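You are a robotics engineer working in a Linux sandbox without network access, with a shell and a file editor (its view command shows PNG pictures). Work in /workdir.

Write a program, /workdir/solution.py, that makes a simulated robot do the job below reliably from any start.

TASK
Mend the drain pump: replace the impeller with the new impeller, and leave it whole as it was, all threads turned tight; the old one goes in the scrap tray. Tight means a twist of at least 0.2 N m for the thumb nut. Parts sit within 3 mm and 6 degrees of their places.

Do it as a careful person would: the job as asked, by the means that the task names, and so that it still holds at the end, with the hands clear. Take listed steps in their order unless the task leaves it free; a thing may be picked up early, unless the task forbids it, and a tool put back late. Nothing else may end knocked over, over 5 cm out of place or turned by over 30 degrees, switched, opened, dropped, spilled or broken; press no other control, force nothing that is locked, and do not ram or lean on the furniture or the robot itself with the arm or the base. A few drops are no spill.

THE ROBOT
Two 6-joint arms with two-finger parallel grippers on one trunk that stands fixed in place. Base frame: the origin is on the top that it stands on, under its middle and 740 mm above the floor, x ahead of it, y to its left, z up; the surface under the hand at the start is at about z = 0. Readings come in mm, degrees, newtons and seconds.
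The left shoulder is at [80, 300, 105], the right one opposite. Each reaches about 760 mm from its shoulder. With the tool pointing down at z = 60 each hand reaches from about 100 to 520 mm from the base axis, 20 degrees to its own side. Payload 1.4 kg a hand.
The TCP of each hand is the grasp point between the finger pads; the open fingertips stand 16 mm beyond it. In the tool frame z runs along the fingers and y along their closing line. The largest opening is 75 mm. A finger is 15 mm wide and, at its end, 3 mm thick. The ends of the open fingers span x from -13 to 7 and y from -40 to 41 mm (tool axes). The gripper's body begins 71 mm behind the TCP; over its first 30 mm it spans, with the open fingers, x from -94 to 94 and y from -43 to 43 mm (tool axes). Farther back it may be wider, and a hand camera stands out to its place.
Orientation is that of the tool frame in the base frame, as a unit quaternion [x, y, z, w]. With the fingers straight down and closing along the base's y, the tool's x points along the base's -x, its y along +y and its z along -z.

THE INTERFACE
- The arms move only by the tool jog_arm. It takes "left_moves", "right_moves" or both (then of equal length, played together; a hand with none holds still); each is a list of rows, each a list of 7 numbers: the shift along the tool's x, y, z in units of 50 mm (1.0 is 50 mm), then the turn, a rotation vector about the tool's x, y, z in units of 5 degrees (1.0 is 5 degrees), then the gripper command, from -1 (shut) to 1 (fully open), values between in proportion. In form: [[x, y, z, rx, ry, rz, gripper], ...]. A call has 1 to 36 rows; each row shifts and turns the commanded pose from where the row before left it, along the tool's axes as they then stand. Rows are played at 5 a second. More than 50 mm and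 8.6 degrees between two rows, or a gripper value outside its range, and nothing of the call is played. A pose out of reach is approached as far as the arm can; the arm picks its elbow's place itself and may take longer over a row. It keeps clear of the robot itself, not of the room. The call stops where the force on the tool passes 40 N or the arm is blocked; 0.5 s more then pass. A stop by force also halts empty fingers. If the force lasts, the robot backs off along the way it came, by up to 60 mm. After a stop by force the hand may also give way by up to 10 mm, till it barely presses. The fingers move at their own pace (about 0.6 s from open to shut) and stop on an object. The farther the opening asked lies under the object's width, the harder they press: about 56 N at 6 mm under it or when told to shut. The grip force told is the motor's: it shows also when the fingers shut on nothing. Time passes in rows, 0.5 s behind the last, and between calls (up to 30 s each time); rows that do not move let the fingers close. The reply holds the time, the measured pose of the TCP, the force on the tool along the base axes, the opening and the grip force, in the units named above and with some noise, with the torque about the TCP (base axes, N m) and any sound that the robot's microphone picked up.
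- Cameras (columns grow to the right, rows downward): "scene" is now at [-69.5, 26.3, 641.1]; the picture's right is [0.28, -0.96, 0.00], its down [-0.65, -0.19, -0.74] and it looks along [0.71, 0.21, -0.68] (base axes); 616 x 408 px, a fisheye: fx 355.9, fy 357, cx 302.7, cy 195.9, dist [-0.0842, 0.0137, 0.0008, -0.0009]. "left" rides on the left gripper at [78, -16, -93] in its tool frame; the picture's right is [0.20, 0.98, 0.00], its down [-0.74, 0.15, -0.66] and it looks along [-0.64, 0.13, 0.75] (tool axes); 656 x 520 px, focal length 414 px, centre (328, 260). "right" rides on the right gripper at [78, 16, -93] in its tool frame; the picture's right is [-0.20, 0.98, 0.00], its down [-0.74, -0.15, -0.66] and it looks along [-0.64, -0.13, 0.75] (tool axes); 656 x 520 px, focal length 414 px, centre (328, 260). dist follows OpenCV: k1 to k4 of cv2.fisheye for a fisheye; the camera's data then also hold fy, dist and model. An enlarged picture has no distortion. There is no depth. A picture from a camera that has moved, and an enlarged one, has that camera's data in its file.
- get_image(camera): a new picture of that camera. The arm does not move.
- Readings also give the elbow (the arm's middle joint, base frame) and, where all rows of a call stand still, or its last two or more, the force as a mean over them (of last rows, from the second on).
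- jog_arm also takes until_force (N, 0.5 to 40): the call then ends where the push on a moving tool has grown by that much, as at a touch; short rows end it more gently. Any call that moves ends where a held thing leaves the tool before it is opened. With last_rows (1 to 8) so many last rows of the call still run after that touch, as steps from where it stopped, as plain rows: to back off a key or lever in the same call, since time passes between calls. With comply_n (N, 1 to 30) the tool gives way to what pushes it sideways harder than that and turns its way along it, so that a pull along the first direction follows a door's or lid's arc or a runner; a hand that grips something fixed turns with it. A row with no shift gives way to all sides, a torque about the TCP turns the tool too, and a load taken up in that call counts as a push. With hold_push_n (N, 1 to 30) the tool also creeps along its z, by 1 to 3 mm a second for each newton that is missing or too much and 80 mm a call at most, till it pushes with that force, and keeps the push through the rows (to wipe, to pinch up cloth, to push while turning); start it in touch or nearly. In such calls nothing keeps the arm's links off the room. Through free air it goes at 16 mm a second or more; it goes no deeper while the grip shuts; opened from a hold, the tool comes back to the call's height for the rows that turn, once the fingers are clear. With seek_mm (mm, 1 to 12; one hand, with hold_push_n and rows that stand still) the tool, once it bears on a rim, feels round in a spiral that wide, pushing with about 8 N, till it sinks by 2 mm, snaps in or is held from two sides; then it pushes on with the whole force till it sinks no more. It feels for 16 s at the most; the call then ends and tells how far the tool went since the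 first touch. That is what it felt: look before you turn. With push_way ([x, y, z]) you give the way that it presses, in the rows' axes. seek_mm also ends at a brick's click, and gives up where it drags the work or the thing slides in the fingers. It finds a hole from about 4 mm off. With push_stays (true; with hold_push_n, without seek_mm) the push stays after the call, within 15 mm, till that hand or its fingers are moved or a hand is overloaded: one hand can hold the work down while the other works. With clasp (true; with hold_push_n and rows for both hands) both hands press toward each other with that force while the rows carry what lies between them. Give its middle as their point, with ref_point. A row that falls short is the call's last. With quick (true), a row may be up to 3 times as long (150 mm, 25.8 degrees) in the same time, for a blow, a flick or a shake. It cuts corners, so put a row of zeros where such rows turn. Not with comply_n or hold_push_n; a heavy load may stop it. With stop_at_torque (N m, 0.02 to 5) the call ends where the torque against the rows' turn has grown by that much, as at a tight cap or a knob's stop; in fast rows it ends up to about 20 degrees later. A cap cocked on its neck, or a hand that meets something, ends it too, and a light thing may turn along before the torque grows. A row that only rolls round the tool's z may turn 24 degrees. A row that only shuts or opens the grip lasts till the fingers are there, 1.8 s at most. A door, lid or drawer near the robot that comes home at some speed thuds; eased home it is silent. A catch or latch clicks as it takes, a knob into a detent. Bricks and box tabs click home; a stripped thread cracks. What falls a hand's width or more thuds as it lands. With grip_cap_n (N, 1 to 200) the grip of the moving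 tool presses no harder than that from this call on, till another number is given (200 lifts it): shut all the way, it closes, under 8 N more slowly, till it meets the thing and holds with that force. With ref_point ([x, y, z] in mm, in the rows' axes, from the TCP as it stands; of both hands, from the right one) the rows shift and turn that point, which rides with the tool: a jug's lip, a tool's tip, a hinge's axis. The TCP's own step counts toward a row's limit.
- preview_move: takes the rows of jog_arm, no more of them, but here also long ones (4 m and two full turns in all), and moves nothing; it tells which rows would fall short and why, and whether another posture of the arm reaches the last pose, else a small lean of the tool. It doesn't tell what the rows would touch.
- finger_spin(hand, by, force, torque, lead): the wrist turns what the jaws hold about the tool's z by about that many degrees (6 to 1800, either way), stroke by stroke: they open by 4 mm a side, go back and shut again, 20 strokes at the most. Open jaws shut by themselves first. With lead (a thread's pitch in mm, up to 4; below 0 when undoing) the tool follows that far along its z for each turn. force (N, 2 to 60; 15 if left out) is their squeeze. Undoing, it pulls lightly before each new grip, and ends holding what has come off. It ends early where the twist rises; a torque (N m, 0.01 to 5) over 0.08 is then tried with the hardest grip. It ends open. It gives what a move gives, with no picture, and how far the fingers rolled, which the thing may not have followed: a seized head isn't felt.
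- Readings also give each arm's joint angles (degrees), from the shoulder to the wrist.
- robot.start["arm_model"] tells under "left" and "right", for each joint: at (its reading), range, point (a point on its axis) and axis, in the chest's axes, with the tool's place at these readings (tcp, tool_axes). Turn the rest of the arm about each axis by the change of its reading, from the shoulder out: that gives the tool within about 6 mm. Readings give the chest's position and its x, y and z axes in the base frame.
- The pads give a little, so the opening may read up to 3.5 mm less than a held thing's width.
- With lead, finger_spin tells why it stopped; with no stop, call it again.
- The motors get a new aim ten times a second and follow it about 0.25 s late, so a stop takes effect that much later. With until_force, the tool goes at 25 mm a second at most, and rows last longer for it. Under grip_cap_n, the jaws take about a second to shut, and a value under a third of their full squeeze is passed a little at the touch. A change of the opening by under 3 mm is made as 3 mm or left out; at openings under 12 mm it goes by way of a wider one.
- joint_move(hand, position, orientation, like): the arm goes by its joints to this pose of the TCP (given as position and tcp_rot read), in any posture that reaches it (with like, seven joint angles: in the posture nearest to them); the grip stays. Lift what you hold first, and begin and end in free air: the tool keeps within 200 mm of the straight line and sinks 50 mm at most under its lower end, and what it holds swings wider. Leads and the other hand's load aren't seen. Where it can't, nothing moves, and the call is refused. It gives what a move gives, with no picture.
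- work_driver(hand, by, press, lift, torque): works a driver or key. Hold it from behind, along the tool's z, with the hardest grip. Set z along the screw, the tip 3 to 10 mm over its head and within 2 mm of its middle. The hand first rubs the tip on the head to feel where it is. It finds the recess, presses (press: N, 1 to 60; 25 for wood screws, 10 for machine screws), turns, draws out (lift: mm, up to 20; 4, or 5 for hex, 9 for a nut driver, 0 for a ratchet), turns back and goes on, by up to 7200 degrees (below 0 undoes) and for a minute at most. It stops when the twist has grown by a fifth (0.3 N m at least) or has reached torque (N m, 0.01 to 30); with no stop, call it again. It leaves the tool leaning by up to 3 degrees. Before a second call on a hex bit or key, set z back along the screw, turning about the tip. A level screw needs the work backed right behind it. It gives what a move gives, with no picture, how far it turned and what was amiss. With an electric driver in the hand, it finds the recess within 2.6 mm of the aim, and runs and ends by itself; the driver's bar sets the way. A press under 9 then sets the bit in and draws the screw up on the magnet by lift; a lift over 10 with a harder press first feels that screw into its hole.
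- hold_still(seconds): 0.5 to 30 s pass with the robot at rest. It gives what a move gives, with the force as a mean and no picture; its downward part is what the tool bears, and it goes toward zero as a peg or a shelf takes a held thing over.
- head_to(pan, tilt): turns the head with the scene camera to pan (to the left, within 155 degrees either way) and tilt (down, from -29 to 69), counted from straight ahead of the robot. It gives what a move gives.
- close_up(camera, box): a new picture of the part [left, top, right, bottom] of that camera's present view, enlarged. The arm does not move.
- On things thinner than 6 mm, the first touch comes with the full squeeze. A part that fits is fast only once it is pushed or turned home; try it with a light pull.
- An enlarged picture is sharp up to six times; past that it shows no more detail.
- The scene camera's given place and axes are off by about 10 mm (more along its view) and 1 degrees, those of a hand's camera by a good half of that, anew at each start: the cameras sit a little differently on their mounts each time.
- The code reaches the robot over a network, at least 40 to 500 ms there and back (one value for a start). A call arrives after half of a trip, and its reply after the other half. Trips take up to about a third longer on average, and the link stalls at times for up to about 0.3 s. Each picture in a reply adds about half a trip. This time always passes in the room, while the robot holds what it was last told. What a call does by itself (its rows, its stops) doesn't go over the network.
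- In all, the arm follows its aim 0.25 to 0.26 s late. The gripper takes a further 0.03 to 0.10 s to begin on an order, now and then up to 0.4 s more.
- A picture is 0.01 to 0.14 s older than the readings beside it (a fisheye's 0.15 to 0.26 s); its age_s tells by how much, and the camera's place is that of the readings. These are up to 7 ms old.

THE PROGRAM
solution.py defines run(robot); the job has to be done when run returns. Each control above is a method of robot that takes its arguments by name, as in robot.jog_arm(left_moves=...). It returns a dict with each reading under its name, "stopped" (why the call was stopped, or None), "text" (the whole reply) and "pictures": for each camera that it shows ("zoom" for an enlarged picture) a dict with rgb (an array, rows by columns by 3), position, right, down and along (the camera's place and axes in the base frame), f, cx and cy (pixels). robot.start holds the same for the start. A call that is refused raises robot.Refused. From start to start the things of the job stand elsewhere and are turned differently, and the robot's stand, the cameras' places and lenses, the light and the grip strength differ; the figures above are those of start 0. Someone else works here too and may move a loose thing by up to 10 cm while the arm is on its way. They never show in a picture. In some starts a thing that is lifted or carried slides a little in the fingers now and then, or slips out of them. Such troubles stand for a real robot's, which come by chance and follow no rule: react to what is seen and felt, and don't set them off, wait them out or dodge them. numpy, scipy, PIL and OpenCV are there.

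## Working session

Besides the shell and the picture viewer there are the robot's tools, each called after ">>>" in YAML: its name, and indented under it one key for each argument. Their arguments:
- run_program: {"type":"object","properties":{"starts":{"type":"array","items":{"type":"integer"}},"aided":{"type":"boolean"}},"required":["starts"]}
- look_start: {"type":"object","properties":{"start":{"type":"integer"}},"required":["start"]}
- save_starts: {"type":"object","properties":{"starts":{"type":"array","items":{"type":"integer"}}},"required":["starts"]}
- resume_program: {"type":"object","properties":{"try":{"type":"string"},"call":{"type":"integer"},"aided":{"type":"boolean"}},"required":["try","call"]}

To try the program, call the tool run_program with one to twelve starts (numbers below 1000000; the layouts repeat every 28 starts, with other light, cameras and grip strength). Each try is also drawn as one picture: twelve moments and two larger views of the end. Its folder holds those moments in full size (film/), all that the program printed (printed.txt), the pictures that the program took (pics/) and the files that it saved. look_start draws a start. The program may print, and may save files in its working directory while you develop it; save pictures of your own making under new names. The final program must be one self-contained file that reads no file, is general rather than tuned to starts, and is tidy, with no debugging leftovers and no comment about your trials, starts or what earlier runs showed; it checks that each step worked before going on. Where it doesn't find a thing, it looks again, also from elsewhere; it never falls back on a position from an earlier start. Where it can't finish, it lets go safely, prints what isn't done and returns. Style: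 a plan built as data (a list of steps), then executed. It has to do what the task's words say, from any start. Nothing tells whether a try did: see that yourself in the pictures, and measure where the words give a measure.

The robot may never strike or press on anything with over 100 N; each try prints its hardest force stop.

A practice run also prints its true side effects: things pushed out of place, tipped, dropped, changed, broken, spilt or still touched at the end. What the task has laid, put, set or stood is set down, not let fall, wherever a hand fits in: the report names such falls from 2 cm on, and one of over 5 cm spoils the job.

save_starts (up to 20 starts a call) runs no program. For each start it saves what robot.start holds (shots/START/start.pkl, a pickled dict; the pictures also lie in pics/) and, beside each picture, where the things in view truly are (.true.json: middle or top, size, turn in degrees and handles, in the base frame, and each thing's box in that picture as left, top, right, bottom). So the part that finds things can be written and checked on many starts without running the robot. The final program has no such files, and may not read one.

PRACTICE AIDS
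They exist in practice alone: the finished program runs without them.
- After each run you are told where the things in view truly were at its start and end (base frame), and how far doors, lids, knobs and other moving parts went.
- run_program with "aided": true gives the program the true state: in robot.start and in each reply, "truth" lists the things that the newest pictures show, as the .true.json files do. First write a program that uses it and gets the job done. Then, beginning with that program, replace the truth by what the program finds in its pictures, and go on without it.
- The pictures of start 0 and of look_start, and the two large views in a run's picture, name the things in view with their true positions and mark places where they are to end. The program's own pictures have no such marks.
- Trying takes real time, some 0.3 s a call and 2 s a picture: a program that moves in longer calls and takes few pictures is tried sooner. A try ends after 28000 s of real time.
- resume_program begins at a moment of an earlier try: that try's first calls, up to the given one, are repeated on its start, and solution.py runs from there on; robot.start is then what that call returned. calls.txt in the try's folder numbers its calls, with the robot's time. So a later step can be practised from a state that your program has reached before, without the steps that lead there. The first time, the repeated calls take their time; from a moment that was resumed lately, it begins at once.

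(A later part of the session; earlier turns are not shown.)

```bash
cd /workdir && cat src/10_geometry.py src/20_shapes.py src/30_vision.py
```

```text
"""Mend the drain pump: swap its impeller, scrap the old one, and close it up tight.

Lengths are in mm and angles in degrees. A pose is a 4 x 4 matrix.
"""
from collections import namedtuple
from contextlib import suppress
from functools import lru_cache, partial
from itertools import product

import cv2
import numpy as np
from scipy.spatial.transform import Rotation


class Trouble(Exception):
    """A step did not work."""


# ---------------------------------------------------------------- geometry

def rx(angle):
    c, s = np.cos(np.radians(angle)), np.sin(np.radians(angle))
    return np.array([[1, 0, 0], [0, c, -s], [0, s, c]])


def ry(angle):
    c, s = np.cos(np.radians(angle)), np.sin(np.radians(angle))
    return np.array([[c, 0, s], [0, 1, 0], [-s, 0, c]])


def rz(angle):
    c, s = np.cos(np.radians(angle)), np.sin(np.radians(angle))
    return np.array([[c, -s, 0], [s, c, 0], [0, 0, 1]])


def frame(R=np.eye(3), p=(0, 0, 0)):
    T = np.eye(4)
    T[:3, :3], T[:3, 3] = R, p
    return T


def shift(x=0, y=0, z=0):
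    return frame(p=(x, y, z))


def inv(T):
    return frame(T[:3, :3].T, -T[:3, :3].T @ T[:3, 3])


def act(T, points):
    return np.asarray(points, float) @ T[:3, :3].T + T[:3, 3]


def twist(v):
    return frame(Rotation.from_rotvec(v[3:], degrees=True).as_matrix(), v[:3])


def untwist(T):
    return np.r_[T[:3, 3], Rotation.from_matrix(T[:3, :3]).as_rotvec(degrees=True)]


def norm(v, axis=None):
    return np.linalg.norm(v, axis=axis)


def wrap(angle, period=360):
    return (angle + period / 2) % period - period / 2


def heading(T):
    return np.degrees(np.arctan2(T[1, 0], T[0, 0]))


def lean(T):
    """The angle between a pose's z and the upright."""
    return np.degrees(np.arccos(np.clip(T[2, 2], -1, 1)))


def standing(xy, yaw=0, z=0):
    return frame(rz(yaw), (xy[0], xy[1], z))


def pointing_down(p, yaw, tilt=0):
    """A tool pose; with a tilt the fingers point away from the hand's camera."""
    return frame(rz(yaw) @ np.diag([-1., 1, -1]) @ ry(-tilt), p)


def between(A, B, mm, degrees=6):
    """Poses along the straight way from A to B, without A."""
    v = untwist(inv(A) @ B)
    n = int(np.ceil(max(norm(v[:3]) / mm, norm(v[3:]) / degrees, 1e-6)))
    return [A @ twist(v * (i + 1) / n) for i in range(n)]


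# -------------------------------------------------------------- kinematics

SIDE = {'left': 1, 'right': -1}
LIMITS = np.array([[-148, 173], [-88, 118], [2, 175], [-88, 88], [2, 178], [-118, 118]], float)
UPPER_ARM, FOREARM, FOREARM_BEND, WRIST = 264.0, 252.24, 13.76, 74.0
WRIST_TO_TCP = np.array([44.2, 0, 166.2])


def arm_root(side):
    return np.array([60., 300 * SIDE[side], 105])


def arm_chain(side, q):
    """The tool's pose, and the places of shoulder, elbow and both wrist joints."""
    s = SIDE[side]
    R = rz(-s * q[0])
    joints = [arm_root(side) + R @ [20, 0, 0]]
    links = (0, 0, UPPER_ARM), ry(-FOREARM_BEND) @ [0, 0, FOREARM], (0, 0, WRIST)
    for angle, link in zip(q[1:4], links):
        R = R @ ry(angle)
        joints.append(joints[-1] + R @ link)
    R = R @ rx(-s * (q[4] - 90)) @ rz(-s * q[5])
    return frame(R, joints[-1] + R @ WRIST_TO_TCP), np.array(joints)


def forward(side, q):
    return arm_chain(side, q)[0]


def inverse(side, T):
    """Joint angles for a tool pose; beyond reach, the elbow's angle is out of range."""
    s, R = SIDE[side], T[:3, :3]
    w = T[:3, 3] - R @ WRIST_TO_TCP - arm_root(side)
    swing = np.degrees(np.arctan2(w[1], w[0]))
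    R = rz(-swing) @ R
    yaw = np.degrees(np.arcsin(np.clip(-R[1, 2], -1, 1)))
    pitch = np.degrees(np.arctan2(R[0, 2], R[2, 2])) % 360
    R = rx(-yaw) @ ry(-pitch) @ R
    roll = np.degrees(np.arctan2(R[1, 0], R[0, 0]))
    out = np.hypot(w[0], w[1]) - 20 - WRIST * np.sin(np.radians(pitch))
    up = w[2] - WRIST * np.cos(np.radians(pitch))
    c = (out ** 2 + up ** 2 - UPPER_ARM ** 2 - FOREARM ** 2) / (2 * UPPER_ARM * FOREARM)
    bend = np.arccos(c) if abs(c) <= 1 else -1.
    shoulder = np.degrees(np.arctan2(out, up) - np.arctan2(FOREARM * np.sin(bend), UPPER_ARM + FOREARM * c))
    elbow = np.degrees(bend) + FOREARM_BEND
    return np.array([-s * swing, shoulder, elbow, pitch - shoulder - elbow, 90 - s * yaw, -s * roll])


def joint_room(q):
    """How far the nearest joint is from its end."""
    return min((q - LIMITS[:, 0]).min(), (LIMITS[:, 1] - q).min())


def joint_steps(a, b, degrees):
    n = int(abs(b - a).max() / degrees) + 1
    return [a + (b - a) * (i + 1) / n for i in range(n)]


# ------------------------------------------------------------------ shapes

Solid = namedtuple('Solid', 'round colour R centre half')
ROD_AXES = {'x': ry(90), 'y': rx(-90), 'z': np.eye(3)}


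def rod(colour, radius, low, high, at=(0, 0), axis='z'):
    centre = np.insert(np.array(at, float), 'xyz'.index(axis), (low + high) / 2)
    return Solid(True, colour, ROD_AXES[axis], centre, np.array([radius, radius, (high - low) / 2]))


def block(colour, x, y, z, R=np.eye(3)):
    spans = np.array([x, y, z], float)
    return Solid(False, colour, R, R @ spans.mean(1), (spans[:, 1] - spans[:, 0]) / 2)


def strut(a, b, radius):
    """A rod from one point to another."""
    way = np.subtract(b, a)
    R = rz(np.degrees(np.arctan2(way[1], way[0]))) @ ry(np.degrees(np.arccos(way[2] / norm(way))))
    return Solid(True, 'robot', R, np.add(a, b) / 2, np.array([radius, radius, norm(way) / 2]))


def both(size):
    return -size, size


def hole(radius, z, at=(0, 0)):
    return rod('black', radius, z, z + .05, at)


def moved(shape, T):
    return [s._replace(R=T[:3, :3] @ s.R, centre=act(T, s.centre)) for s in shape]


def grown(shape, mm):
    return [s._replace(half=s.half + mm) for s in shape]


def bounds(shape):
    """The lowest and highest x, y and z of a shape."""
    corners = np.array([s.centre + way * (abs(s.R) @ s.half) for s in shape for way in both(1)])
    return np.c_[corners.min(0), corners.max(0)]


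def impeller(colour):
    vanes = [block(colour, both(18.5), both(1), (0, 12), rz(angle)) for angle in (30, 90, 150)]
    return [rod(colour, 18.9, 0, 1.8), rod(colour, 7.2, 0, 23.8), *vanes]


# Each shape stands on z = 0, with the line of the pump's two studs along x.
STUD, STUD_TOP = 46, 138
BASE = [
    block('slate', both(75), both(49.9), (0, 4.5)),
    block('black', both(29.9), both(22.1), (4.5, 33)),
    block('copper', both(18), (22, 42.8), (8.7, 39.6)),
    rod('black', 17, 33, 52.5),
    rod('black', 32.9, 52.5, 59.1),
    block('black', both(55.2), both(10.1), (53.6, 58.7)),
    rod('orange', 29.1, 59.1, 64.1),
    hole(23.2, 64.1),
    rod('steel', 2.9, 64.1, 77.3),
    *[rod('steel', 4, 4.5, 6.2, (x, y)) for x in both(65.5) for y in both(40.2)],
    *[rod('steel', 2.6, 58.7, 137.1, (x, 0)) for x in both(STUD)]]
VOLUTE = [
    rod('grey', 27.9, 0, 30),
    block('grey', both(40), both(1.5), (0, 30)),
    rod('grey', 9.3, 0, 65.7, (18.5, 13.6), 'x'),
    *[rod('grey', 8, 0, 30, (x, 0)) for x in both(STUD)],
    *[hole(3.4, 30, (x, 0)) for x in both(STUD)],
    hole(9.2, 30)]
CHAMBER = [
    rod('blue', 27.6, 0, 26.1),
    block('blue', both(40), both(1.5), (0, 28.7)),
    rod('blue', 9.4, -67.5, 0, (-18.2, 14.2), 'x'),
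    rod('black', 20.4, 26.1, 29.9),
    block('black', both(2.8), both(17.8), (29.9, 33.4)),
    *[rod('blue', 8, 0, 29.9, (x, 0)) for x in both(STUD)],
    *[hole(3.4, 29.9, (x, 0)) for x in both(STUD)]]
NUT = [rod('brass', 12.7, 5.4, 15), rod('brass', 7.1, 0, 5.4), hole(3, 15), hole(3, -.05)]
TRAY_FLOOR = 4
TRAY = [
    block('red', both(53), both(48), (0, TRAY_FLOOR)),
    *[rod('red', 6, 0, 21.5, (x, y)) for x in both(49) for y in both(44)],
    *[block('red', (52.5, 55), both(44), (0, 21.5), rz(angle)) for angle in (0, 180)],
    *[block('red', both(49), (47.5, 50), (0, 21.5), rz(angle)) for angle in (0, 180)]]
LEAFLET = [block('white', both(210), (0, 2), (0, 306), rx(-30)), block('white', both(210), (4, 193), (0, 2))]

# What the robot keeps its hands out of: the mast, its foot and the feet of the arms.
MAST = strut((33, 0, 0), (-188, 0, 600), 28)
STAND = [
    MAST,
    rod('robot', 60, -50, 70, (-8, 0)),
    *[rod('robot', 67, -50, 135, (60, y)) for y in both(300)],
    *[rod('robot', 52, y - 110, y + 110, (60, 25), 'y') for y in both(300)]]

# The outer front edge and the inner back edge of a finger; y counts from its pad.
FINGER_EDGES = (
    np.array([[5.4, 3.53, 14], [5.38, 4.59, 8], [5.4, 6.01, 0], [5.32, 7.45, -8], [5.62, 10.31, -16],
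              [5.56, 14.6, -26], [5.6, 18.75, -36], [5.54, 22.99, -46]]),
    np.array([[-9.17, .06, 14], [-21.84, .37, 0], [-34.64, 1.33, -14], [-47.53, 2.17, -28]]))


# ------------------------------------------------------------ keeping clear

class Obstacles:
    def __init__(self, solids):
        self.round, _, self.R, self.centre, self.half = (np.array(column) for column in zip(*solids))

    def gaps(self, balls):
        """How far each ball, given as x, y, z and radius, is from the nearest solid."""
        p = abs((balls[:, :3] - self.centre[:, None]) @ self.R)
        p[self.round, :, 0] = p[self.round, :, 1] = norm(p[self.round, :, :2], 2)
        d = p - self.half[:, None]
        d[self.round, :, 1] = -np.inf
        return (norm(np.maximum(d, 0), 2) + np.minimum(d.max(2), 0)).min(0) - balls[:, 3]


@lru_cache(None)
def hand_balls(side, opening):
    """Balls that fill a hand and its camera, in the tool's frame."""
    balls = [(x, y, -92, 22) for x in (-74, -44, -14) for y in both(22)]
    balls += [(-44, 0, -130, 45), (20, 0, -92, 22), (52, -10 * SIDE[side], -95, 22), (87, -18 * SIDE[side], -104, 24)]
    balls += [(x, y, -63, 6) for x in range(-100, 1, 20) for y in both(opening / 2 + 19)]
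    for z, thickness in (16, 3), (8, 5), (0, 6), (-10, 8), (-22, 12), (-36, 18), (-52, 24):
        back, r = -7 - .9 * (17 - z), thickness / 2
        balls += [(x, y, z, r) for x in np.linspace(back + r, 5.4 - r, int(2 - back / 14)) for y in both(opening / 2 + r)]
    return np.array(balls, float)


def arm_balls(side, q, hand):
    """The balls of a hand, followed by those of its arm, and the places of the arm's joints."""
    T, joints = arm_chain(side, q)
    along = np.array([.65, 1, 1.25, 1.5, 1.75, 2, 3])
    links = [np.interp(along, range(4), column) for column in joints.T]
    return np.r_[np.c_[act(T, hand[:, :3]), hand[:, 3]], np.c_[(*links, [40, 55, 42, 40, 40, 48, 42])]], joints


def arm_solids(side, q):
    T, joints = arm_chain(side, q)
    links = [strut(a + .15 * (a - b), b + .15 * (b - a), 48) for a, b in zip(joints[:-1], joints[1:])]
    return [*links, *moved([block('robot', (-105, 110), both(55), (-150, -60)),
                            block('robot', (-70, 6), both(60), (-60, 18))], T)]


# ------------------------------------------------ fitting shapes to pictures

Edges = namedtuple('Edges', 'points pixels normals weights')
Fit = namedtuple('Fit', 'pose cov score count')
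POOR_IN_SHADING = 'black', 'orange', 'red'
SEEN, FOUND, SURELY_FOUND = .5, .6, .75  # scores of a fit


class Picture:
    """A picture without distortion. Poses given to it are in its camera's frame."""

    def __init__(self, data, scale=1):
        self.rgb = cv2.resize(data['rgb'], None, fx=scale, fy=scale, interpolation=cv2.INTER_AREA)
        self.f, self.centre = data['f'] * scale, np.array([data['cx'], data['cy']]) * scale - .5
        self.size = np.array(self.rgb.shape[1::-1])
        U, _, V = np.linalg.svd(np.c_[data['right'], data['down'], data['along']])
        self.camera = frame(U @ V, data['position'])
        self.hidden = np.zeros(self.rgb.shape[:2], np.uint8)
        root = np.sqrt(cv2.GaussianBlur(self.rgb.astype(np.float32), (0, 0), .7) + 8)
        grey = root.mean(2, keepdims=True)
        self.tones = np.concatenate([grey, 1.2 * (root - grey)], 2)
        self.ridge_maps = None

    def project(self, points):
        return points[..., :2] / np.maximum(points[..., 2:], 1) * self.f + self.centre

    def rays(self, pixels):
        return np.c_[(pixels - self.centre) / self.f, np.ones(len(pixels))]

    def hide(self, points, margin):
        """Leave the hull of these points out of all fits."""
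        hull = cv2.convexHull(self.project(points).clip(-5000, 5000).astype(np.int32))
        cv2.fillConvexPoly(self.hidden, hull, 1)
        cv2.polylines(self.hidden, [hull], True, 1, 2 * margin)

    def shows(self, pixels):
        inside = ((pixels > 4) & (pixels < self.size - 5)).all(1)
        u, v = pixels[inside].round().astype(int).T
        inside[inside] = self.hidden[v, u] == 0
        return inside

    def cast(self, bodies, pixels):
        """Depth, solid's number and face normal of the first thing under each pixel."""
        rays = self.rays(pixels)
        depth, which, normal = np.full(len(rays), 1e9), np.full(len(rays), -1), np.zeros((len(rays), 3))
        for k, (solid, T) in enumerate((s, T) for shape, T in bodies for s in shape):
            R = T[:3, :3] @ solid.R
            o, d = -(act(T, solid.centre) @ R) / solid.half, rays @ R / solid.half
            d[abs(d) < 1e-12] = 1e-12
            a, b = (-1 - o) / d, (1 - o) / d
            near, far = np.minimum(a, b), np.maximum(a, b)
            if solid.round:
                A, B = d[:, 0] ** 2 + d[:, 1] ** 2, d[:, :2] @ o[:2]
                D = B * B - A * (o[:2] @ o[:2] - 1)
                root = np.sqrt(np.maximum(D, 0))
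                near[:, 0] = near[:, 1] = np.where(D > 0, (-B - root) / A, 1e9)
                far[:, 0] = far[:, 1] = (root - B) / A
            t = near.max(1)
            hit = np.flatnonzero((t < far.min(1)) & (t > 0) & (t < depth))
            face = near[hit].argmax(1)
            n = np.eye(3)[face] * -np.sign(d[hit])
            if solid.round:
                n = np.where(face[:, None] < 2, (o + t[hit, None] * d[hit]) * [1, 1, 0], n)
            depth[hit], which[hit], normal[hit] = t[hit], k, n @ R.T
        return depth, which, normal

    def across(self, T, points, tangents):
        """Pixels and edge normals of points, and whether their edge is seen from its side."""
        seen = act(T, points)
        pixels = self.project(seen)
        step = self.project(act(T, points + .1 * tangents)) - pixels
        length = norm(step, 1) + 1e-9
        return pixels, step[:, ::-1] * [1, -1] / length[:, None], (seen[:, 2] > 20) & (length * seen[:, 2] > .02 * self.f)

    def edges(self, shape, T, others=(), gap=3.5):
        """The edges of a shape that should show, every few pixels."""
        step = gap * norm(act(T, shape[0].centre)) / self.f
        lines = [outline(solid, inv(T)[:3, 3], step) for solid in shape]
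        points, tangents = (np.vstack(part) for part in zip(*lines))
        owner = np.repeat(np.arange(len(shape)), [len(p) for p, _ in lines])
        pixels, normals, ok = self.across(T, points, tangents)
        ok &= self.shows(pixels)
        points, owner, pixels, normals = points[ok], owner[ok], pixels[ok], normals[ok]
        bodies = [(shape, T), *others]
        beside = pixels + np.array([-2.5, -.3, .3, 2.5])[:, None, None] * normals
        depth, which, face = self.cast(bodies, beside.reshape(-1, 2))
        depth, which, face = depth.reshape(4, -1), which.reshape(4, -1), face.reshape(4, -1, 3)
        colour = np.array([s.colour for body in bodies for s in body[0]] + [''])[which]
        crease = ((face[:-1] * face[1:]).sum(2) < .6) & (which[:-1] >= 0) & (which[1:] >= 0) & (colour[1:] != 'red')
        contrast = colour[:-1] != colour[1:]
        ok = (which[1:3] == owner).any(0) & (depth[1:3].min(0) > act(T, points)[:, 2] - 2.5)
        ok &= ~(crease | contrast)[::2].any(0)
        ok &= contrast[1] | ((crease[1] | (abs(depth[1] - depth[2]) > 4)) & ~np.isin(colour[1], POOR_IN_SHADING))
        return Edges(points[ok], pixels[ok], normals[ok], np.where(contrast[1], 1, .5)[ok])

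    def match(self, edges, reach):
        """For each edge point the nearest strong change of tone across it, and its strength."""
        steps = np.arange(-reach - 2, reach + 2.01, .5)
        along, profile = edges.normals[:, ::-1] * [1, -1], 0
        for k in (-1.2, 0, 1.2):
            at = ((edges.pixels + k * along)[:, None] + steps[:, None] * edges.normals[:, None]).astype(np.float32)
            profile = profile + cv2.remap(self.tones, at, None, cv2.INTER_LINEAR, borderMode=cv2.BORDER_REPLICATE) / 3
        change, steps = norm(profile[:, 4:] - profile[:, :-4], 2), steps[3:-3]
        before, here, after = change[:, :-2], change[:, 1:-1], change[:, 2:]
        merit = ((here >= after) & (here > before)) * np.minimum(here, 2) * np.exp(-.5 * (steps / (.8 * reach)) ** 2)
        best = np.arange(len(merit)), merit.argmax(1)
        a, b, c = before[best], here[best], after[best]
        offset = steps[best[1]] + .25 * np.clip((a - c) / np.minimum(a - 2 * b + c, -1e-6), -1, 1)
        return edges.pixels + offset[:, None] * edges.normals, (merit[best] > 0) * np.clip((b - .25) / .75, 0, 1)

    def support(self, edges):
        """Roughly, how many more edge points the picture bears out than not."""
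        if not len(edges.points):
            return 0
        goals, strength = self.match(edges, 3)
        return (strength * (norm(goals - edges.pixels, 1) < 2) - .45) @ edges.weights

    def ridges(self):
        """Half-size maps of edge strength, for eight directions."""
        if self.ridge_maps is None:
            soft = cv2.GaussianBlur(self.tones, (0, 0), 1.2)
            gx, gy = cv2.Sobel(soft, -1, 1, 0) / 8, cv2.Sobel(soft, -1, 0, 1) / 8
            maps = []
            for angle in np.arange(8) * np.pi / 8:
                c, s = np.float32([np.cos(angle), np.sin(angle)])
                m = np.clip(norm(gx * c + gy * s, 2) - 1.5 * norm(gy * c - gx * s, 2), 0, .35) * (self.hidden == 0)
                m = cv2.GaussianBlur(cv2.dilate(m, np.ones((3, 3))), (0, 0), 1.5)[::2, ::2]
                maps.append(m - .7 * cv2.blur(m, (15, 15)))
            self.ridge_maps = np.array(maps)
        return self.ridge_maps

    def slide(self, edges, T, reach, scales):
        """Votes and poses, got by sliding and scaling the edges over the picture."""
        k, pad = int(reach / 2), 40
        maps = np.pad(self.ridges(), ((0, 0), (k + pad, k + pad), (k + pad, k + pad)))
        way = np.round(np.arctan2(edges.normals[:, 1], edges.normals[:, 0]) / np.pi * 8).astype(int) % 8
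        middle = act(T, edges.points.mean(0))
        for scale in scales:
            scaled = frame(p=middle * (1 / scale - 1)) @ T
            at = (self.project(act(scaled, edges.points)) / 2).round().astype(int) + pad
            at = at.clip(0, np.array(maps.shape[:0:-1]) - 2 * k - 1)
            votes = sum(w * maps[a, v:v + 2 * k + 1, u:u + 2 * k + 1] for (u, v), a, w in zip(at, way, edges.weights))
            v, u = np.unravel_index(votes.argmax(), votes.shape)
            step = np.array([u - k, v - k]) * 2 * middle[2] / scale / self.f
            yield votes.max() / np.sqrt(edges.weights.sum()), shift(*step) @ scaled

    def refine(self, edges_at, expected, cov, T, reaches):
        """Pull a pose onto the picture's edges; cov tells how far it may be from the expected one."""
        trust = np.linalg.inv(cov)
        for reach in reaches:
            edges = edges_at(T)
            if len(edges.points) < 12:
                return Fit(expected, cov, 0, 0)
            goals, strength = self.match(edges, reach)
            strength = strength * edges.weights
            for _ in range(4):
                seen = act(T, edges.points)
                miss = ((goals - self.project(seen)) * edges.normals).sum(1)
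                slope = np.c_[edges.normals, -(edges.normals * seen[:, :2]).sum(1) / seen[:, 2]]
                slope = slope * (self.f / seen[:, 2:]) @ T[:3, :3]
                J = np.c_[slope, np.radians(np.cross(edges.points, slope))]
                w = strength / (1 + (miss / max(.6, reach / 3)) ** 2) ** 2 / 3
                H = J.T @ (J * w[:, None]) + trust
                T = T @ twist(np.linalg.solve(H, J.T @ (w * miss) - trust @ untwist(inv(expected) @ T)))
        return Fit(T, np.linalg.inv(H), (strength * (abs(miss) < 1)).sum() / edges.weights.sum(), len(miss))

    def fit(self, edges_at, expected, cov, wide=0, scales=(.89, .925, .96, 1, 1.04, 1.08, 1.12), turns=(np.eye(3),)):
        """The best pose near the expected one, or within so many pixels of it at one of these turns."""
        slid = []
        for guess in [expected @ frame(turn) for turn in turns if wide]:
            edges = edges_at(guess)
            if len(edges.points) >= 12:
                slid += [(votes, guess, T) for votes, T in self.slide(edges, guess, wide, scales)]
        starts = [(0, expected, expected), *sorted(slid, key=lambda start: -start[0])[:4]]
        return max((self.refine(edges_at, guess, cov, T, (10, 8, 6, 4, 3, 2)) for _, guess, T in starts),
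                   key=lambda fit: fit.score)


def outline(solid, eye, step):
    """Points and tangents on a solid's edges and silhouettes."""
    points, tangents = [], []

    def line(through, axis):
        n = max(1, int(2 * solid.half[axis] / step))
        row = np.tile(np.array(through, float), (n, 1))
        row[:, axis] = (np.arange(n) + .5) / n * 2 - 1
        points.append(row)
        tangents.append(np.tile(np.eye(3)[axis], (n, 1)))

    if solid.round:
        a = np.linspace(0, 2 * np.pi, max(10, int(2 * np.pi * solid.half[0] / step)), endpoint=False)
        for end in both(1):
            points.append(np.c_[np.cos(a), np.sin(a), np.full(len(a), end)])
            tangents.append(np.c_[-np.sin(a), np.cos(a), 0 * a])
        x, y, _ = (eye - solid.centre) @ solid.R / solid.half
        if np.hypot(x, y) > 1:
            for a in np.arctan2(y, x) + np.array(both(np.arccos(1 / np.hypot(x, y)))):
                line((np.cos(a), np.sin(a), 0), 2)
    else:
        for axis in range(3):
            for u in both(1):
                for v in both(1):
                    line(np.insert([u, v], axis, 0), axis)
    return np.vstack(points) * solid.half @ solid.R.T + solid.centre, np.vstack(tangents) @ solid.R.T


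def finger_edges(picture, T, width):
    """The silhouettes of both fingers, as their own camera sees them."""
    points, tangents = [], []
    for side in both(1):
        for line in FINGER_EDGES:
            line = (line + [0, width / 2, 0]) * [1, side, 1]
            for a, b in zip(line[:-1], line[1:]):
                n = int(abs(a[2] - b[2]) / 1.5)
                points.append(a + (np.arange(n)[:, None] + .5) / n * (b - a))
                tangents.append(np.tile((b - a) / norm(b - a), (n, 1)))
    points = np.vstack(points)
    pixels, normals, ok = picture.across(T, points, np.vstack(tangents))
    ok &= picture.shows(pixels) & ((points[:, 0] > 0) | (np.sign(points[:, 1]) * inv(T)[1, 3] < width / 2 - 6))
    return Edges(points[ok], pixels[ok], normals[ok], np.ones(ok.sum()))


def hide_gripper(picture, T, width):
    tip = [[5.4, 0, 17], [-7, 0, 17], [5.4, 3, 17], [5.4, 7.5, -8], [5.4, 0, -8], [-29, 1, -8]]
    root = [[5.4, 7.5, -8], [5.4, 0, -8], [-29, 1, -8], [5.5, 26, -52], [5.5, 26, -70], [5.5, 2, -70], [-78, 4, -60]]
    for side in both(1):
        for hull in (tip, root):
            picture.hide(act(T, (np.array(hull) + [0, width / 2, 0]) * [1, side, 1]), 4)
    picture.hide(act(T, [[x, y, z] for x in (-100, 4) for y in both(62) for z in (-57, -75)]), 4)


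def spread(*deviations):
    return np.diag(np.square(np.array(deviations, float)))
```

```bash
cd /workdir && cat src/40_arm.py src/50_things.py
```

```text
# --------------------------------------------------------------------- arms

OPEN = 75
STIFFNESS = np.radians([80, 80, 80, 10, 10, 10])  # N m a degree
FRICTION = np.array([.3, .6, .55, .6, .5, .4])  # how far a joint stays behind its aim
PLAY = np.array([.13, 0, 0, .03, .07, .03])  # how far a link stays behind its motor


class Arm:
    """One soft arm. Its true joint angles are its readings plus offsets that its camera keeps up to date."""

    def __init__(self, robot, side):
        self.robot, self.side, self.opening = robot, side, OPEN
        self.offsets, self.doubt = np.zeros(6), spread(1.2, 1.5, 1.5, 2.5, 2, 2.5)
        self.q, self.play, self.heard, self.dead_ends = None, np.zeros(6), '', []
        self.note(robot.start)
        self.command = forward(side, self.q)
        self.mount = inv(self.command) @ Picture(robot.start['pictures'][side]).camera
        self.eye = self.mount

    def note(self, reply):
        R = Rotation.from_quat(reply[self.side + '_tcp_rot']).as_matrix()
        q = inverse(self.side, frame(R, reply[self.side + '_position']))
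        if self.q is not None:
            play = np.clip(self.play + q - self.q, -PLAY, PLAY)
            self.offsets, self.play = self.offsets + self.play - play, play
            self.doubt = self.doubt + spread(.5, .6, .6, .7, .6, .7) * min(1, .03 + norm(q - self.q) / 40)
        self.q, self.width, self.angles = q, reply[self.side + '_width'], list(reply[self.side + '_joint angles'])
        self.moment = np.array(reply[self.side + '_moment'])
        self.heard += str(reply.get('heard', ''))
        return reply

    @property
    def pose(self):
        return forward(self.side, self.q + self.offsets)

    def joints(self, T):
        """The readings at which the tool truly has this pose."""
        return inverse(self.side, T) - self.offsets

    def slopes(self):
        """How the tool shifts and turns, along the base's axes, with each joint."""
        R, T = self.pose[:3, :3], self.pose
        steps = [untwist(inv(T) @ forward(self.side, self.q + self.offsets + .01 * e)) / .01 for e in np.eye(6)]
        return np.array([np.r_[R @ step[:3], R @ step[3:]] for step in steps]).T

    def rows(self, aims, mm=45, degrees=8.3):
        rows, grip = [], float(np.clip(self.opening / OPEN * 2 - 1, -1, 1))
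        for aim in aims:
            for T in between(self.command, aim, mm, degrees):
                rows.append([*(untwist(inv(self.command) @ T) / [50, 50, 50, 5, 5, 5]).tolist(), grip])
                self.command = T
        return rows

    def jog(self, rows, **options):
        """Play rows. Returns False if a torque that was watched for cut them short."""
        for i in range(0, len(rows), 36):
            reply = self.note(self.robot.jog_arm(**{self.side + '_moves': rows[i:i + 36]}, **options))
            if reply['stopped']:
                self.resume_command()
                if 'torque grew' in reply['stopped']:
                    return False
                raise Trouble(reply['stopped'])
            if 'out of reach' in reply['text']:
                self.resume_command()
                self.dead_ends.append(self.q)
                raise Trouble(f'the {self.side} arm cannot go on this way')
        return True

    def aim(self, q):
        return forward(self.side, np.clip(q, LIMITS[:, 0] + .3, LIMITS[:, 1] - .3))

    def follow(self, path, wait=0, **options):
        """Go through joint readings, leading each joint by what its friction holds back."""
        aims = [self.aim(q + FRICTION * np.clip((q - last) / .35, -1, 1)) for last, q in zip([self.q, *path], path)]
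        sizes = (60, 25) if options.get('quick') else ()
        return self.jog(self.rows([self.command] * wait + aims, *sizes), **options)

    def line(self, T, mm=15):
        """Move the tool straight to a pose, by so many mm a row."""
        self.follow([self.joints(P) for P in between(self.pose, T, mm)])

    def miss(self, T):
        """How far the tool's place and heading are from a pose, by parts and in all."""
        miss = np.r_[(T - self.pose)[:3, 3], wrap(heading(T) - heading(self.pose))]
        return miss, norm(miss * [1, 1, .4, .7])

    def nudge(self, T, mm):
        """Correct a small miss to within so many mm. Friction holds the joints that are not needed."""
        used, lead = [0, 1, 3, 5], np.zeros(6)
        for _ in range(4):
            miss, far = self.miss(T)
            if far < mm:
                break
            step = np.zeros(6)
            step[used] = np.linalg.solve(self.slopes()[[0, 1, 2, 5]][:, used], miss)
            way = np.sign(step) * (abs(step) > np.array([.11, .3, 1, .13, 1, .8]) * mm)
            lead = np.where(way == np.sign(lead), lead + way * .15, .7 * way * FRICTION)
            self.jog(self.rows([self.aim(self.q + step + lead)]))

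    def raised(self, T, mm):
        """A pose, raised by the shoulder alone; along that way the tool does not stray."""
        return forward(self.side, inverse(self.side, T) + np.eye(6)[1] * mm / self.slopes()[2, 1])

    def lower(self, T, beyond=20):
        """Go down toward a pose until the tool stays behind its aim. Returns its height over the pose."""
        aim, lags = self.pose[2, 3] - T[2, 3], [3]
        while aim > -beyond and lags[-1] < np.median(lags) + 4:
            aim -= 10 if aim > 16 and len(lags) > 3 else 4
            self.follow([self.joints(shift(z=aim) @ T)])
            lags.append(self.pose[2, 3] - T[2, 3] - aim)
        return self.pose[2, 3] - T[2, 3]

    def pull(self, most):
        """Aim ever higher, by so many mm at most. Tells whether the tool came along."""
        start = self.pose
        for aim in range(9, most + 1, 5):
            self.follow([self.joints(shift(z=aim) @ start)])
            if self.pose[2, 3] - start[2, 3] > aim / 3:
                return True
        self.relax()
        return False

    def press(self, T, force):
        """Bear straight down with so many newtons on something that holds the tool at this pose."""
        torques = -force * np.degrees(self.slopes()[2]) / 1000
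        self.jog(self.rows([self.aim(self.joints(T) + torques / STIFFNESS)], 6, 2))

    def relax(self):
        """Stop pressing on whatever the tool touches."""
        self.jog(self.rows([self.aim(self.q)]))

    def fingers(self, opening):
        self.opening = opening
        self.jog(self.rows([self.command]))

    def grip(self, thing):
        self.fingers(max(thing.grasp.width - 10, 0))
        if not self.holds(thing):
            raise Trouble(f'the fingers did not get hold of the {thing.name}')

    def holds(self, thing):
        return -5 < self.width - thing.grasp.width < 4

    def resume_command(self):
        """Make the commanded pose known: rows only tell how it changes, their sum drifts, and a stop moves it."""
        self.command = self.aim(self.q)
        self.note(self.robot.joint_move(
            hand=self.side, like=self.angles, position=self.command[:3, 3].tolist(),
            orientation=Rotation.from_matrix(self.command[:3, :3]).as_quat().tolist()))

    def look(self, lens=np.asarray):
        data = self.robot.get_image(camera=self.side)['pictures'][self.side]
        picture = Picture(dict(data, rgb=lens(data['rgb'])))
        picture.camera = self.pose @ self.eye
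        hide_gripper(picture, inv(self.eye), self.width)
        return picture

    def find_eye(self):
        """Measure where the camera sits on the hand, from the fingers in its picture."""
        picture = Picture(self.robot.get_image(camera=self.side)['pictures'][self.side])
        fit = picture.fit(lambda T: finger_edges(picture, T, self.width), inv(self.mount),
                          spread(8, 8, 8, .4, .4, .4), 70, np.arange(.84, 1.19, .03))
        if fit.score > .7:
            self.eye = inv(fit.pose)
        return fit.score > .7

    def sight(self, picture, shape, place, others, wide, slack):
        """Correct the joint offsets by a shape, and its place as far as slack allows. Returns the fit and the place."""
        def view(offsets):
            return inv(forward(self.side, self.q + offsets) @ self.eye) @ place
        expected = view(self.offsets)
        J = np.array([untwist(inv(expected) @ view(self.offsets + .01 * e)) / .01 for e in np.eye(6)]).T
        prior = J @ self.doubt @ J.T + slack
        edges_at = partial(picture.edges, shape, others=others)
        fit = picture.fit(edges_at, expected, prior)
        if fit.score < SURELY_FOUND:
            fit = picture.fit(edges_at, expected, prior, wide)
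        if fit.score > SEEN:
            place = place @ twist(slack @ np.linalg.solve(prior, untwist(inv(expected) @ fit.pose)))
            picture.camera = place @ inv(fit.pose)
            self.offsets = inverse(self.side, picture.camera @ inv(self.eye)) - self.q
            gain = np.linalg.solve(prior, J @ self.doubt).T
            self.doubt = self.doubt - gain @ (prior - fit.cov) @ gain.T
        return fit, place


# ------------------------------------------------------------------- things

# The height of the fingertips over a thing's foot, its width there, the opening to come with,
# the tool's headings from which it can be held, and how far the arm may strain to pull it off.
Grasp = namedtuple('Grasp', 'tips width opening turns pull')
ALL_ROUND = range(0, 360, 10)

# Where a part belongs on the pump, how far over that place it meets its stud or shaft,
# how far over it it comes to rest, and whether it has to be pressed home from there.
Seat = namedtuple('Seat', 'pose meets stays pressed')
HOME, NEARLY_HOME = 2.5, 3.8

# The angles by which a thing may be tipped after a fall, and the height and width of the part to take it by then.
Falls = namedtuple('Falls', 'angles middle width')

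# The patch of colour that gives a thing away, and a lens through which its outline shows best.
Cue = namedtuple('Cue', 'rgb height radius alone lens', defaults=[1.6, np.asarray])


def log_colour(rgb):
    """Brightness, red over green and blue over green."""
    return np.log(np.add(rgb, 12.)) @ [[1 / 3, 1, 0], [1 / 3, -1, -1], [1 / 3, 0, 1]]


def only_red(rgb):
    return np.uint8(255 * np.clip(5 * log_colour(rgb)[..., [1, 1, 1]] - 1.6, 0, 1))


def without_print(rgb):
    return cv2.morphologyEx(rgb, cv2.MORPH_CLOSE, np.ones((21, 21)))


class Thing:
    """A thing that stands on the table, sits on the pump or is held by an arm."""

    def __init__(self, name, shape, cue, period=360, grasp=None, seat=None, spout=None, falls=None):
        self.name, self.cue, self.seat, self.spout, self.falls = name, cue, seat, spout, falls
        self.upright, self.radius = (shape, period, grasp), abs(bounds(shape)[:2]).max()
        self.on = self.at = self.last_seen = None
        self.not_at = []
        self.tip(0)

    def tip(self, angle):
        """Describe the thing as tipped by an angle about the y of its frame, which lies level under it."""
        (shape, self.period, self.grasp), lie = self.upright, np.eye(4)
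        if angle:
            lie = frame(ry(angle)) @ shift(z=-self.falls.middle)
            height, width = -bounds(moved(shape, lie))[2, 0], self.falls.width
            lie = shift(z=height) @ lie
            self.period, self.grasp = 360, Grasp(max(height - 8, 1.5), width, width + 17, (0, 180), 14)
        if self.on:
            self.at = self.at @ self.lie @ inv(lie)
        self.tipped, self.lie, self.shape = angle, lie, moved(shape, lie)
        self.box = bounds(self.shape)

    def put(self, at, on=None):
        self.at, self.on = at, on

    def lose(self):
        self.last_seen = self.pose
        self.put(None)
        self.tip(0)

    @property
    def tips(self):
        """The angles by which the thing may be tipped; once it was lost, it may have fallen."""
        return (0, *self.falls.angles) if self.falls and self.last_seen is not None else (0,)

    @property
    def pose(self):
        return self.on.pose @ self.at if self.on else self.at

    @property
    def rise(self):
        """How high a part on the pump sits over its seat."""
        return self.at[2, 3] - self.seat.pose[2, 3]

    @property
    def in_place(self):
        """Whether it sits on the pump, as low as it can be put."""
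        return isinstance(self.on, Thing) and self.rise < (1 if self.seat.pressed else self.seat.stays + NEARLY_HOME)

    def tool(self, yaw, tilt):
        """The tool's pose for holding the thing, in the thing's frame."""
        T = pointing_down((0, 0, 0), yaw, tilt)
        pad, tip = act(T, (-4, 0, 12)), act(T, [(5.4, 0, 18), (-7, 0, 18)])[:, 2].min()
        return shift(-pad[0], -pad[1], self.grasp.tips - tip) @ T

    def balls(self):
        """Points all over the thing's box, in the frame of what carries it."""
        grid = list(product(*(np.linspace(low, high, 3) for low, high in self.box)))
        return np.c_[act(self.at, grid), np.zeros(len(grid))]


def the_things():
    blue, white = (20, 45, 97), (140, 145, 145)
    nut = partial(Thing, shape=NUT, cue=Cue((186, 165, 70), 12, 12), period=10,
                  grasp=Grasp(4.5, 25.4, 42, ALL_ROUND, 14), falls=Falls((44, 90, 180), 10.2, 25.4))
    rotor = partial(Thing, period=60, grasp=Grasp(13.5, 14.4, 32, ALL_ROUND, 60),
                    seat=Seat(shift(z=64), 15, 3.5, True), falls=Falls((106, 127, 180), 6, 37.8))
    housing = partial(Thing, grasp=Grasp(7, 55.5, OPEN, (0, 180), 40))
    things = [
        Thing('pump', BASE, Cue(blue, 115, 28)),
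        Thing('scrap tray', TRAY, Cue((100, 26, 28), 10, 45, lens=only_red), 180),
        Thing('leaflet', LEAFLET, Cue(white, 100, 150, 0, without_print), 120),
        rotor('new impeller', impeller('white'), Cue(white, 10, 17)),
        rotor('old impeller', impeller('brown'), Cue((95, 75, 50), 10, 17)),
        housing('volute', VOLUTE, Cue((115, 120, 125), 22, 28), seat=Seat(shift(z=65), 73, 0, False), spout=VOLUTE[2]),
        housing('lint chamber', CHAMBER, Cue(blue, 22, 28), seat=Seat(shift(z=95), 43, 0, False), spout=CHAMBER[2]),
        nut('first thumb nut', seat=Seat(shift(-STUD, 0, 125), 13, 5.5, False)),
        nut('second thumb nut', seat=Seat(shift(STUD, 0, 125), 13, 5.5, False))]
    return {thing.name: thing for thing in things}


# -------------------------------------------------------------- looking round

class View:
    """A whole picture of any camera, in which to look for things on the table."""

    def __init__(self, robot, name, pose=None):
        self.robot, self.name = robot, name
        self.data = robot.get_image(camera=name)['pictures'][name]
        self.camera = Picture(self.data).camera if pose is None else pose
        self.size = np.array(self.data['rgb'].shape[1::-1])

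    def pixels(self, points):
        data, p = self.data, act(inv(self.camera), points)
        off = norm(p[..., :2], -1) + 1e-9
        angle = np.minimum(np.arctan2(off, p[..., 2]), 1.3)
        far = angle * np.polyval([*data['dist'][::-1], 1], angle ** 2) if 'dist' in data else np.tan(angle)
        return p[..., :2] * (far / off)[..., None] * [data['f'], data.get('fy', data['f'])] + [data['cx'], data['cy']]

    def spots(self, cue, known):
        """The places, likeliest first, where a colour stands out; known solids count for little."""
        covered = np.zeros(self.size[::-1], np.uint8)
        for solid in known:
            hull = cv2.convexHull(self.pixels(outline(solid, self.camera[:3, 3], 20)[0]).astype(np.int32))
            cv2.fillConvexPoly(covered, hull, 1)
        wanted = log_colour(cue.rgb)
        tolerance = np.array([.7, *[.13 + .3 * norm(wanted[1:])] * 2])
        like = np.exp(-np.square((log_colour(self.data['rgb']) - wanted) / tolerance).sum(2))
        like *= 1 - .85 * cv2.dilate(covered, np.ones((13, 13)))
        step = max(cue.radius / 5, 3)
        x, y = np.meshgrid(np.arange(-350, 600, step), np.arange(-600, 600, step))
        points = np.dstack([x, y, np.full_like(x, cue.height)])
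        like = cv2.remap(like.astype(np.float32), self.pixels(points).astype(np.float32) - .5, None, cv2.INTER_LINEAR)
        patch, around = (cv2.GaussianBlur(like, (0, 0), size * cue.radius / step, borderType=cv2.BORDER_CONSTANT)
                         for size in (.6, 1.8))
        merit = patch - cue.alone * around
        peaks = (merit == cv2.dilate(merit, np.ones((7, 7)))) & (merit > .015)
        return points[peaks][np.argsort(-merit[peaks])]

    def close_up(self, point, radius):
        half = min(radius / norm(point - self.camera[:3, 3]) * self.data['f'], self.size.min() / 2)
        middle = self.pixels(point).clip(half, self.size - half)
        box = [int(value) for value in (*(middle - half), *(middle + half))]
        return self.robot.close_up(camera=self.name, box=box)['pictures']['zoom']

    def examine(self, data, thing, shape, spot, known):
        """The score and the place of a shape that stands on the table near a spot, by a close-up of that."""
        data, eye = dict(data, rgb=thing.cue.lens(data['rgb'])), self.camera[:3, 3]
        others, away = [(known, inv(self.camera))], spot - eye
        place = standing(spot, np.degrees(np.arctan2(away[1], away[0])) - 90)
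        rough = Picture(data, min(1, 70 * norm(away) / thing.radius / data['f']))
        for picture, reach, scales, turns in (
                (rough, 40 + thing.cue.radius, (1,), np.arange(-thing.period / 2, thing.period / 2, 10)),
                (Picture(data), 8 + thing.radius / 8, (.975, 1, 1.025), np.arange(0, thing.period / 2 + 1, 90))):
            fit = picture.fit(lambda T: picture.edges(shape, T, others), inv(self.camera) @ place,
                              spread(25, 25, 20, 1.5, 1.5, 10), reach * picture.f / norm(away), scales, map(rz, turns))
            T = self.camera @ fit.pose
            place = standing(eye + (T[:3, 3] - eye) * eye[2] / (eye[2] - T[2, 3]), heading(T))
        in_sight = fit.count / max(len(picture.edges(shape, fit.pose).points), 80)
        return fit.score * min(in_sight / .6, 1), place
```

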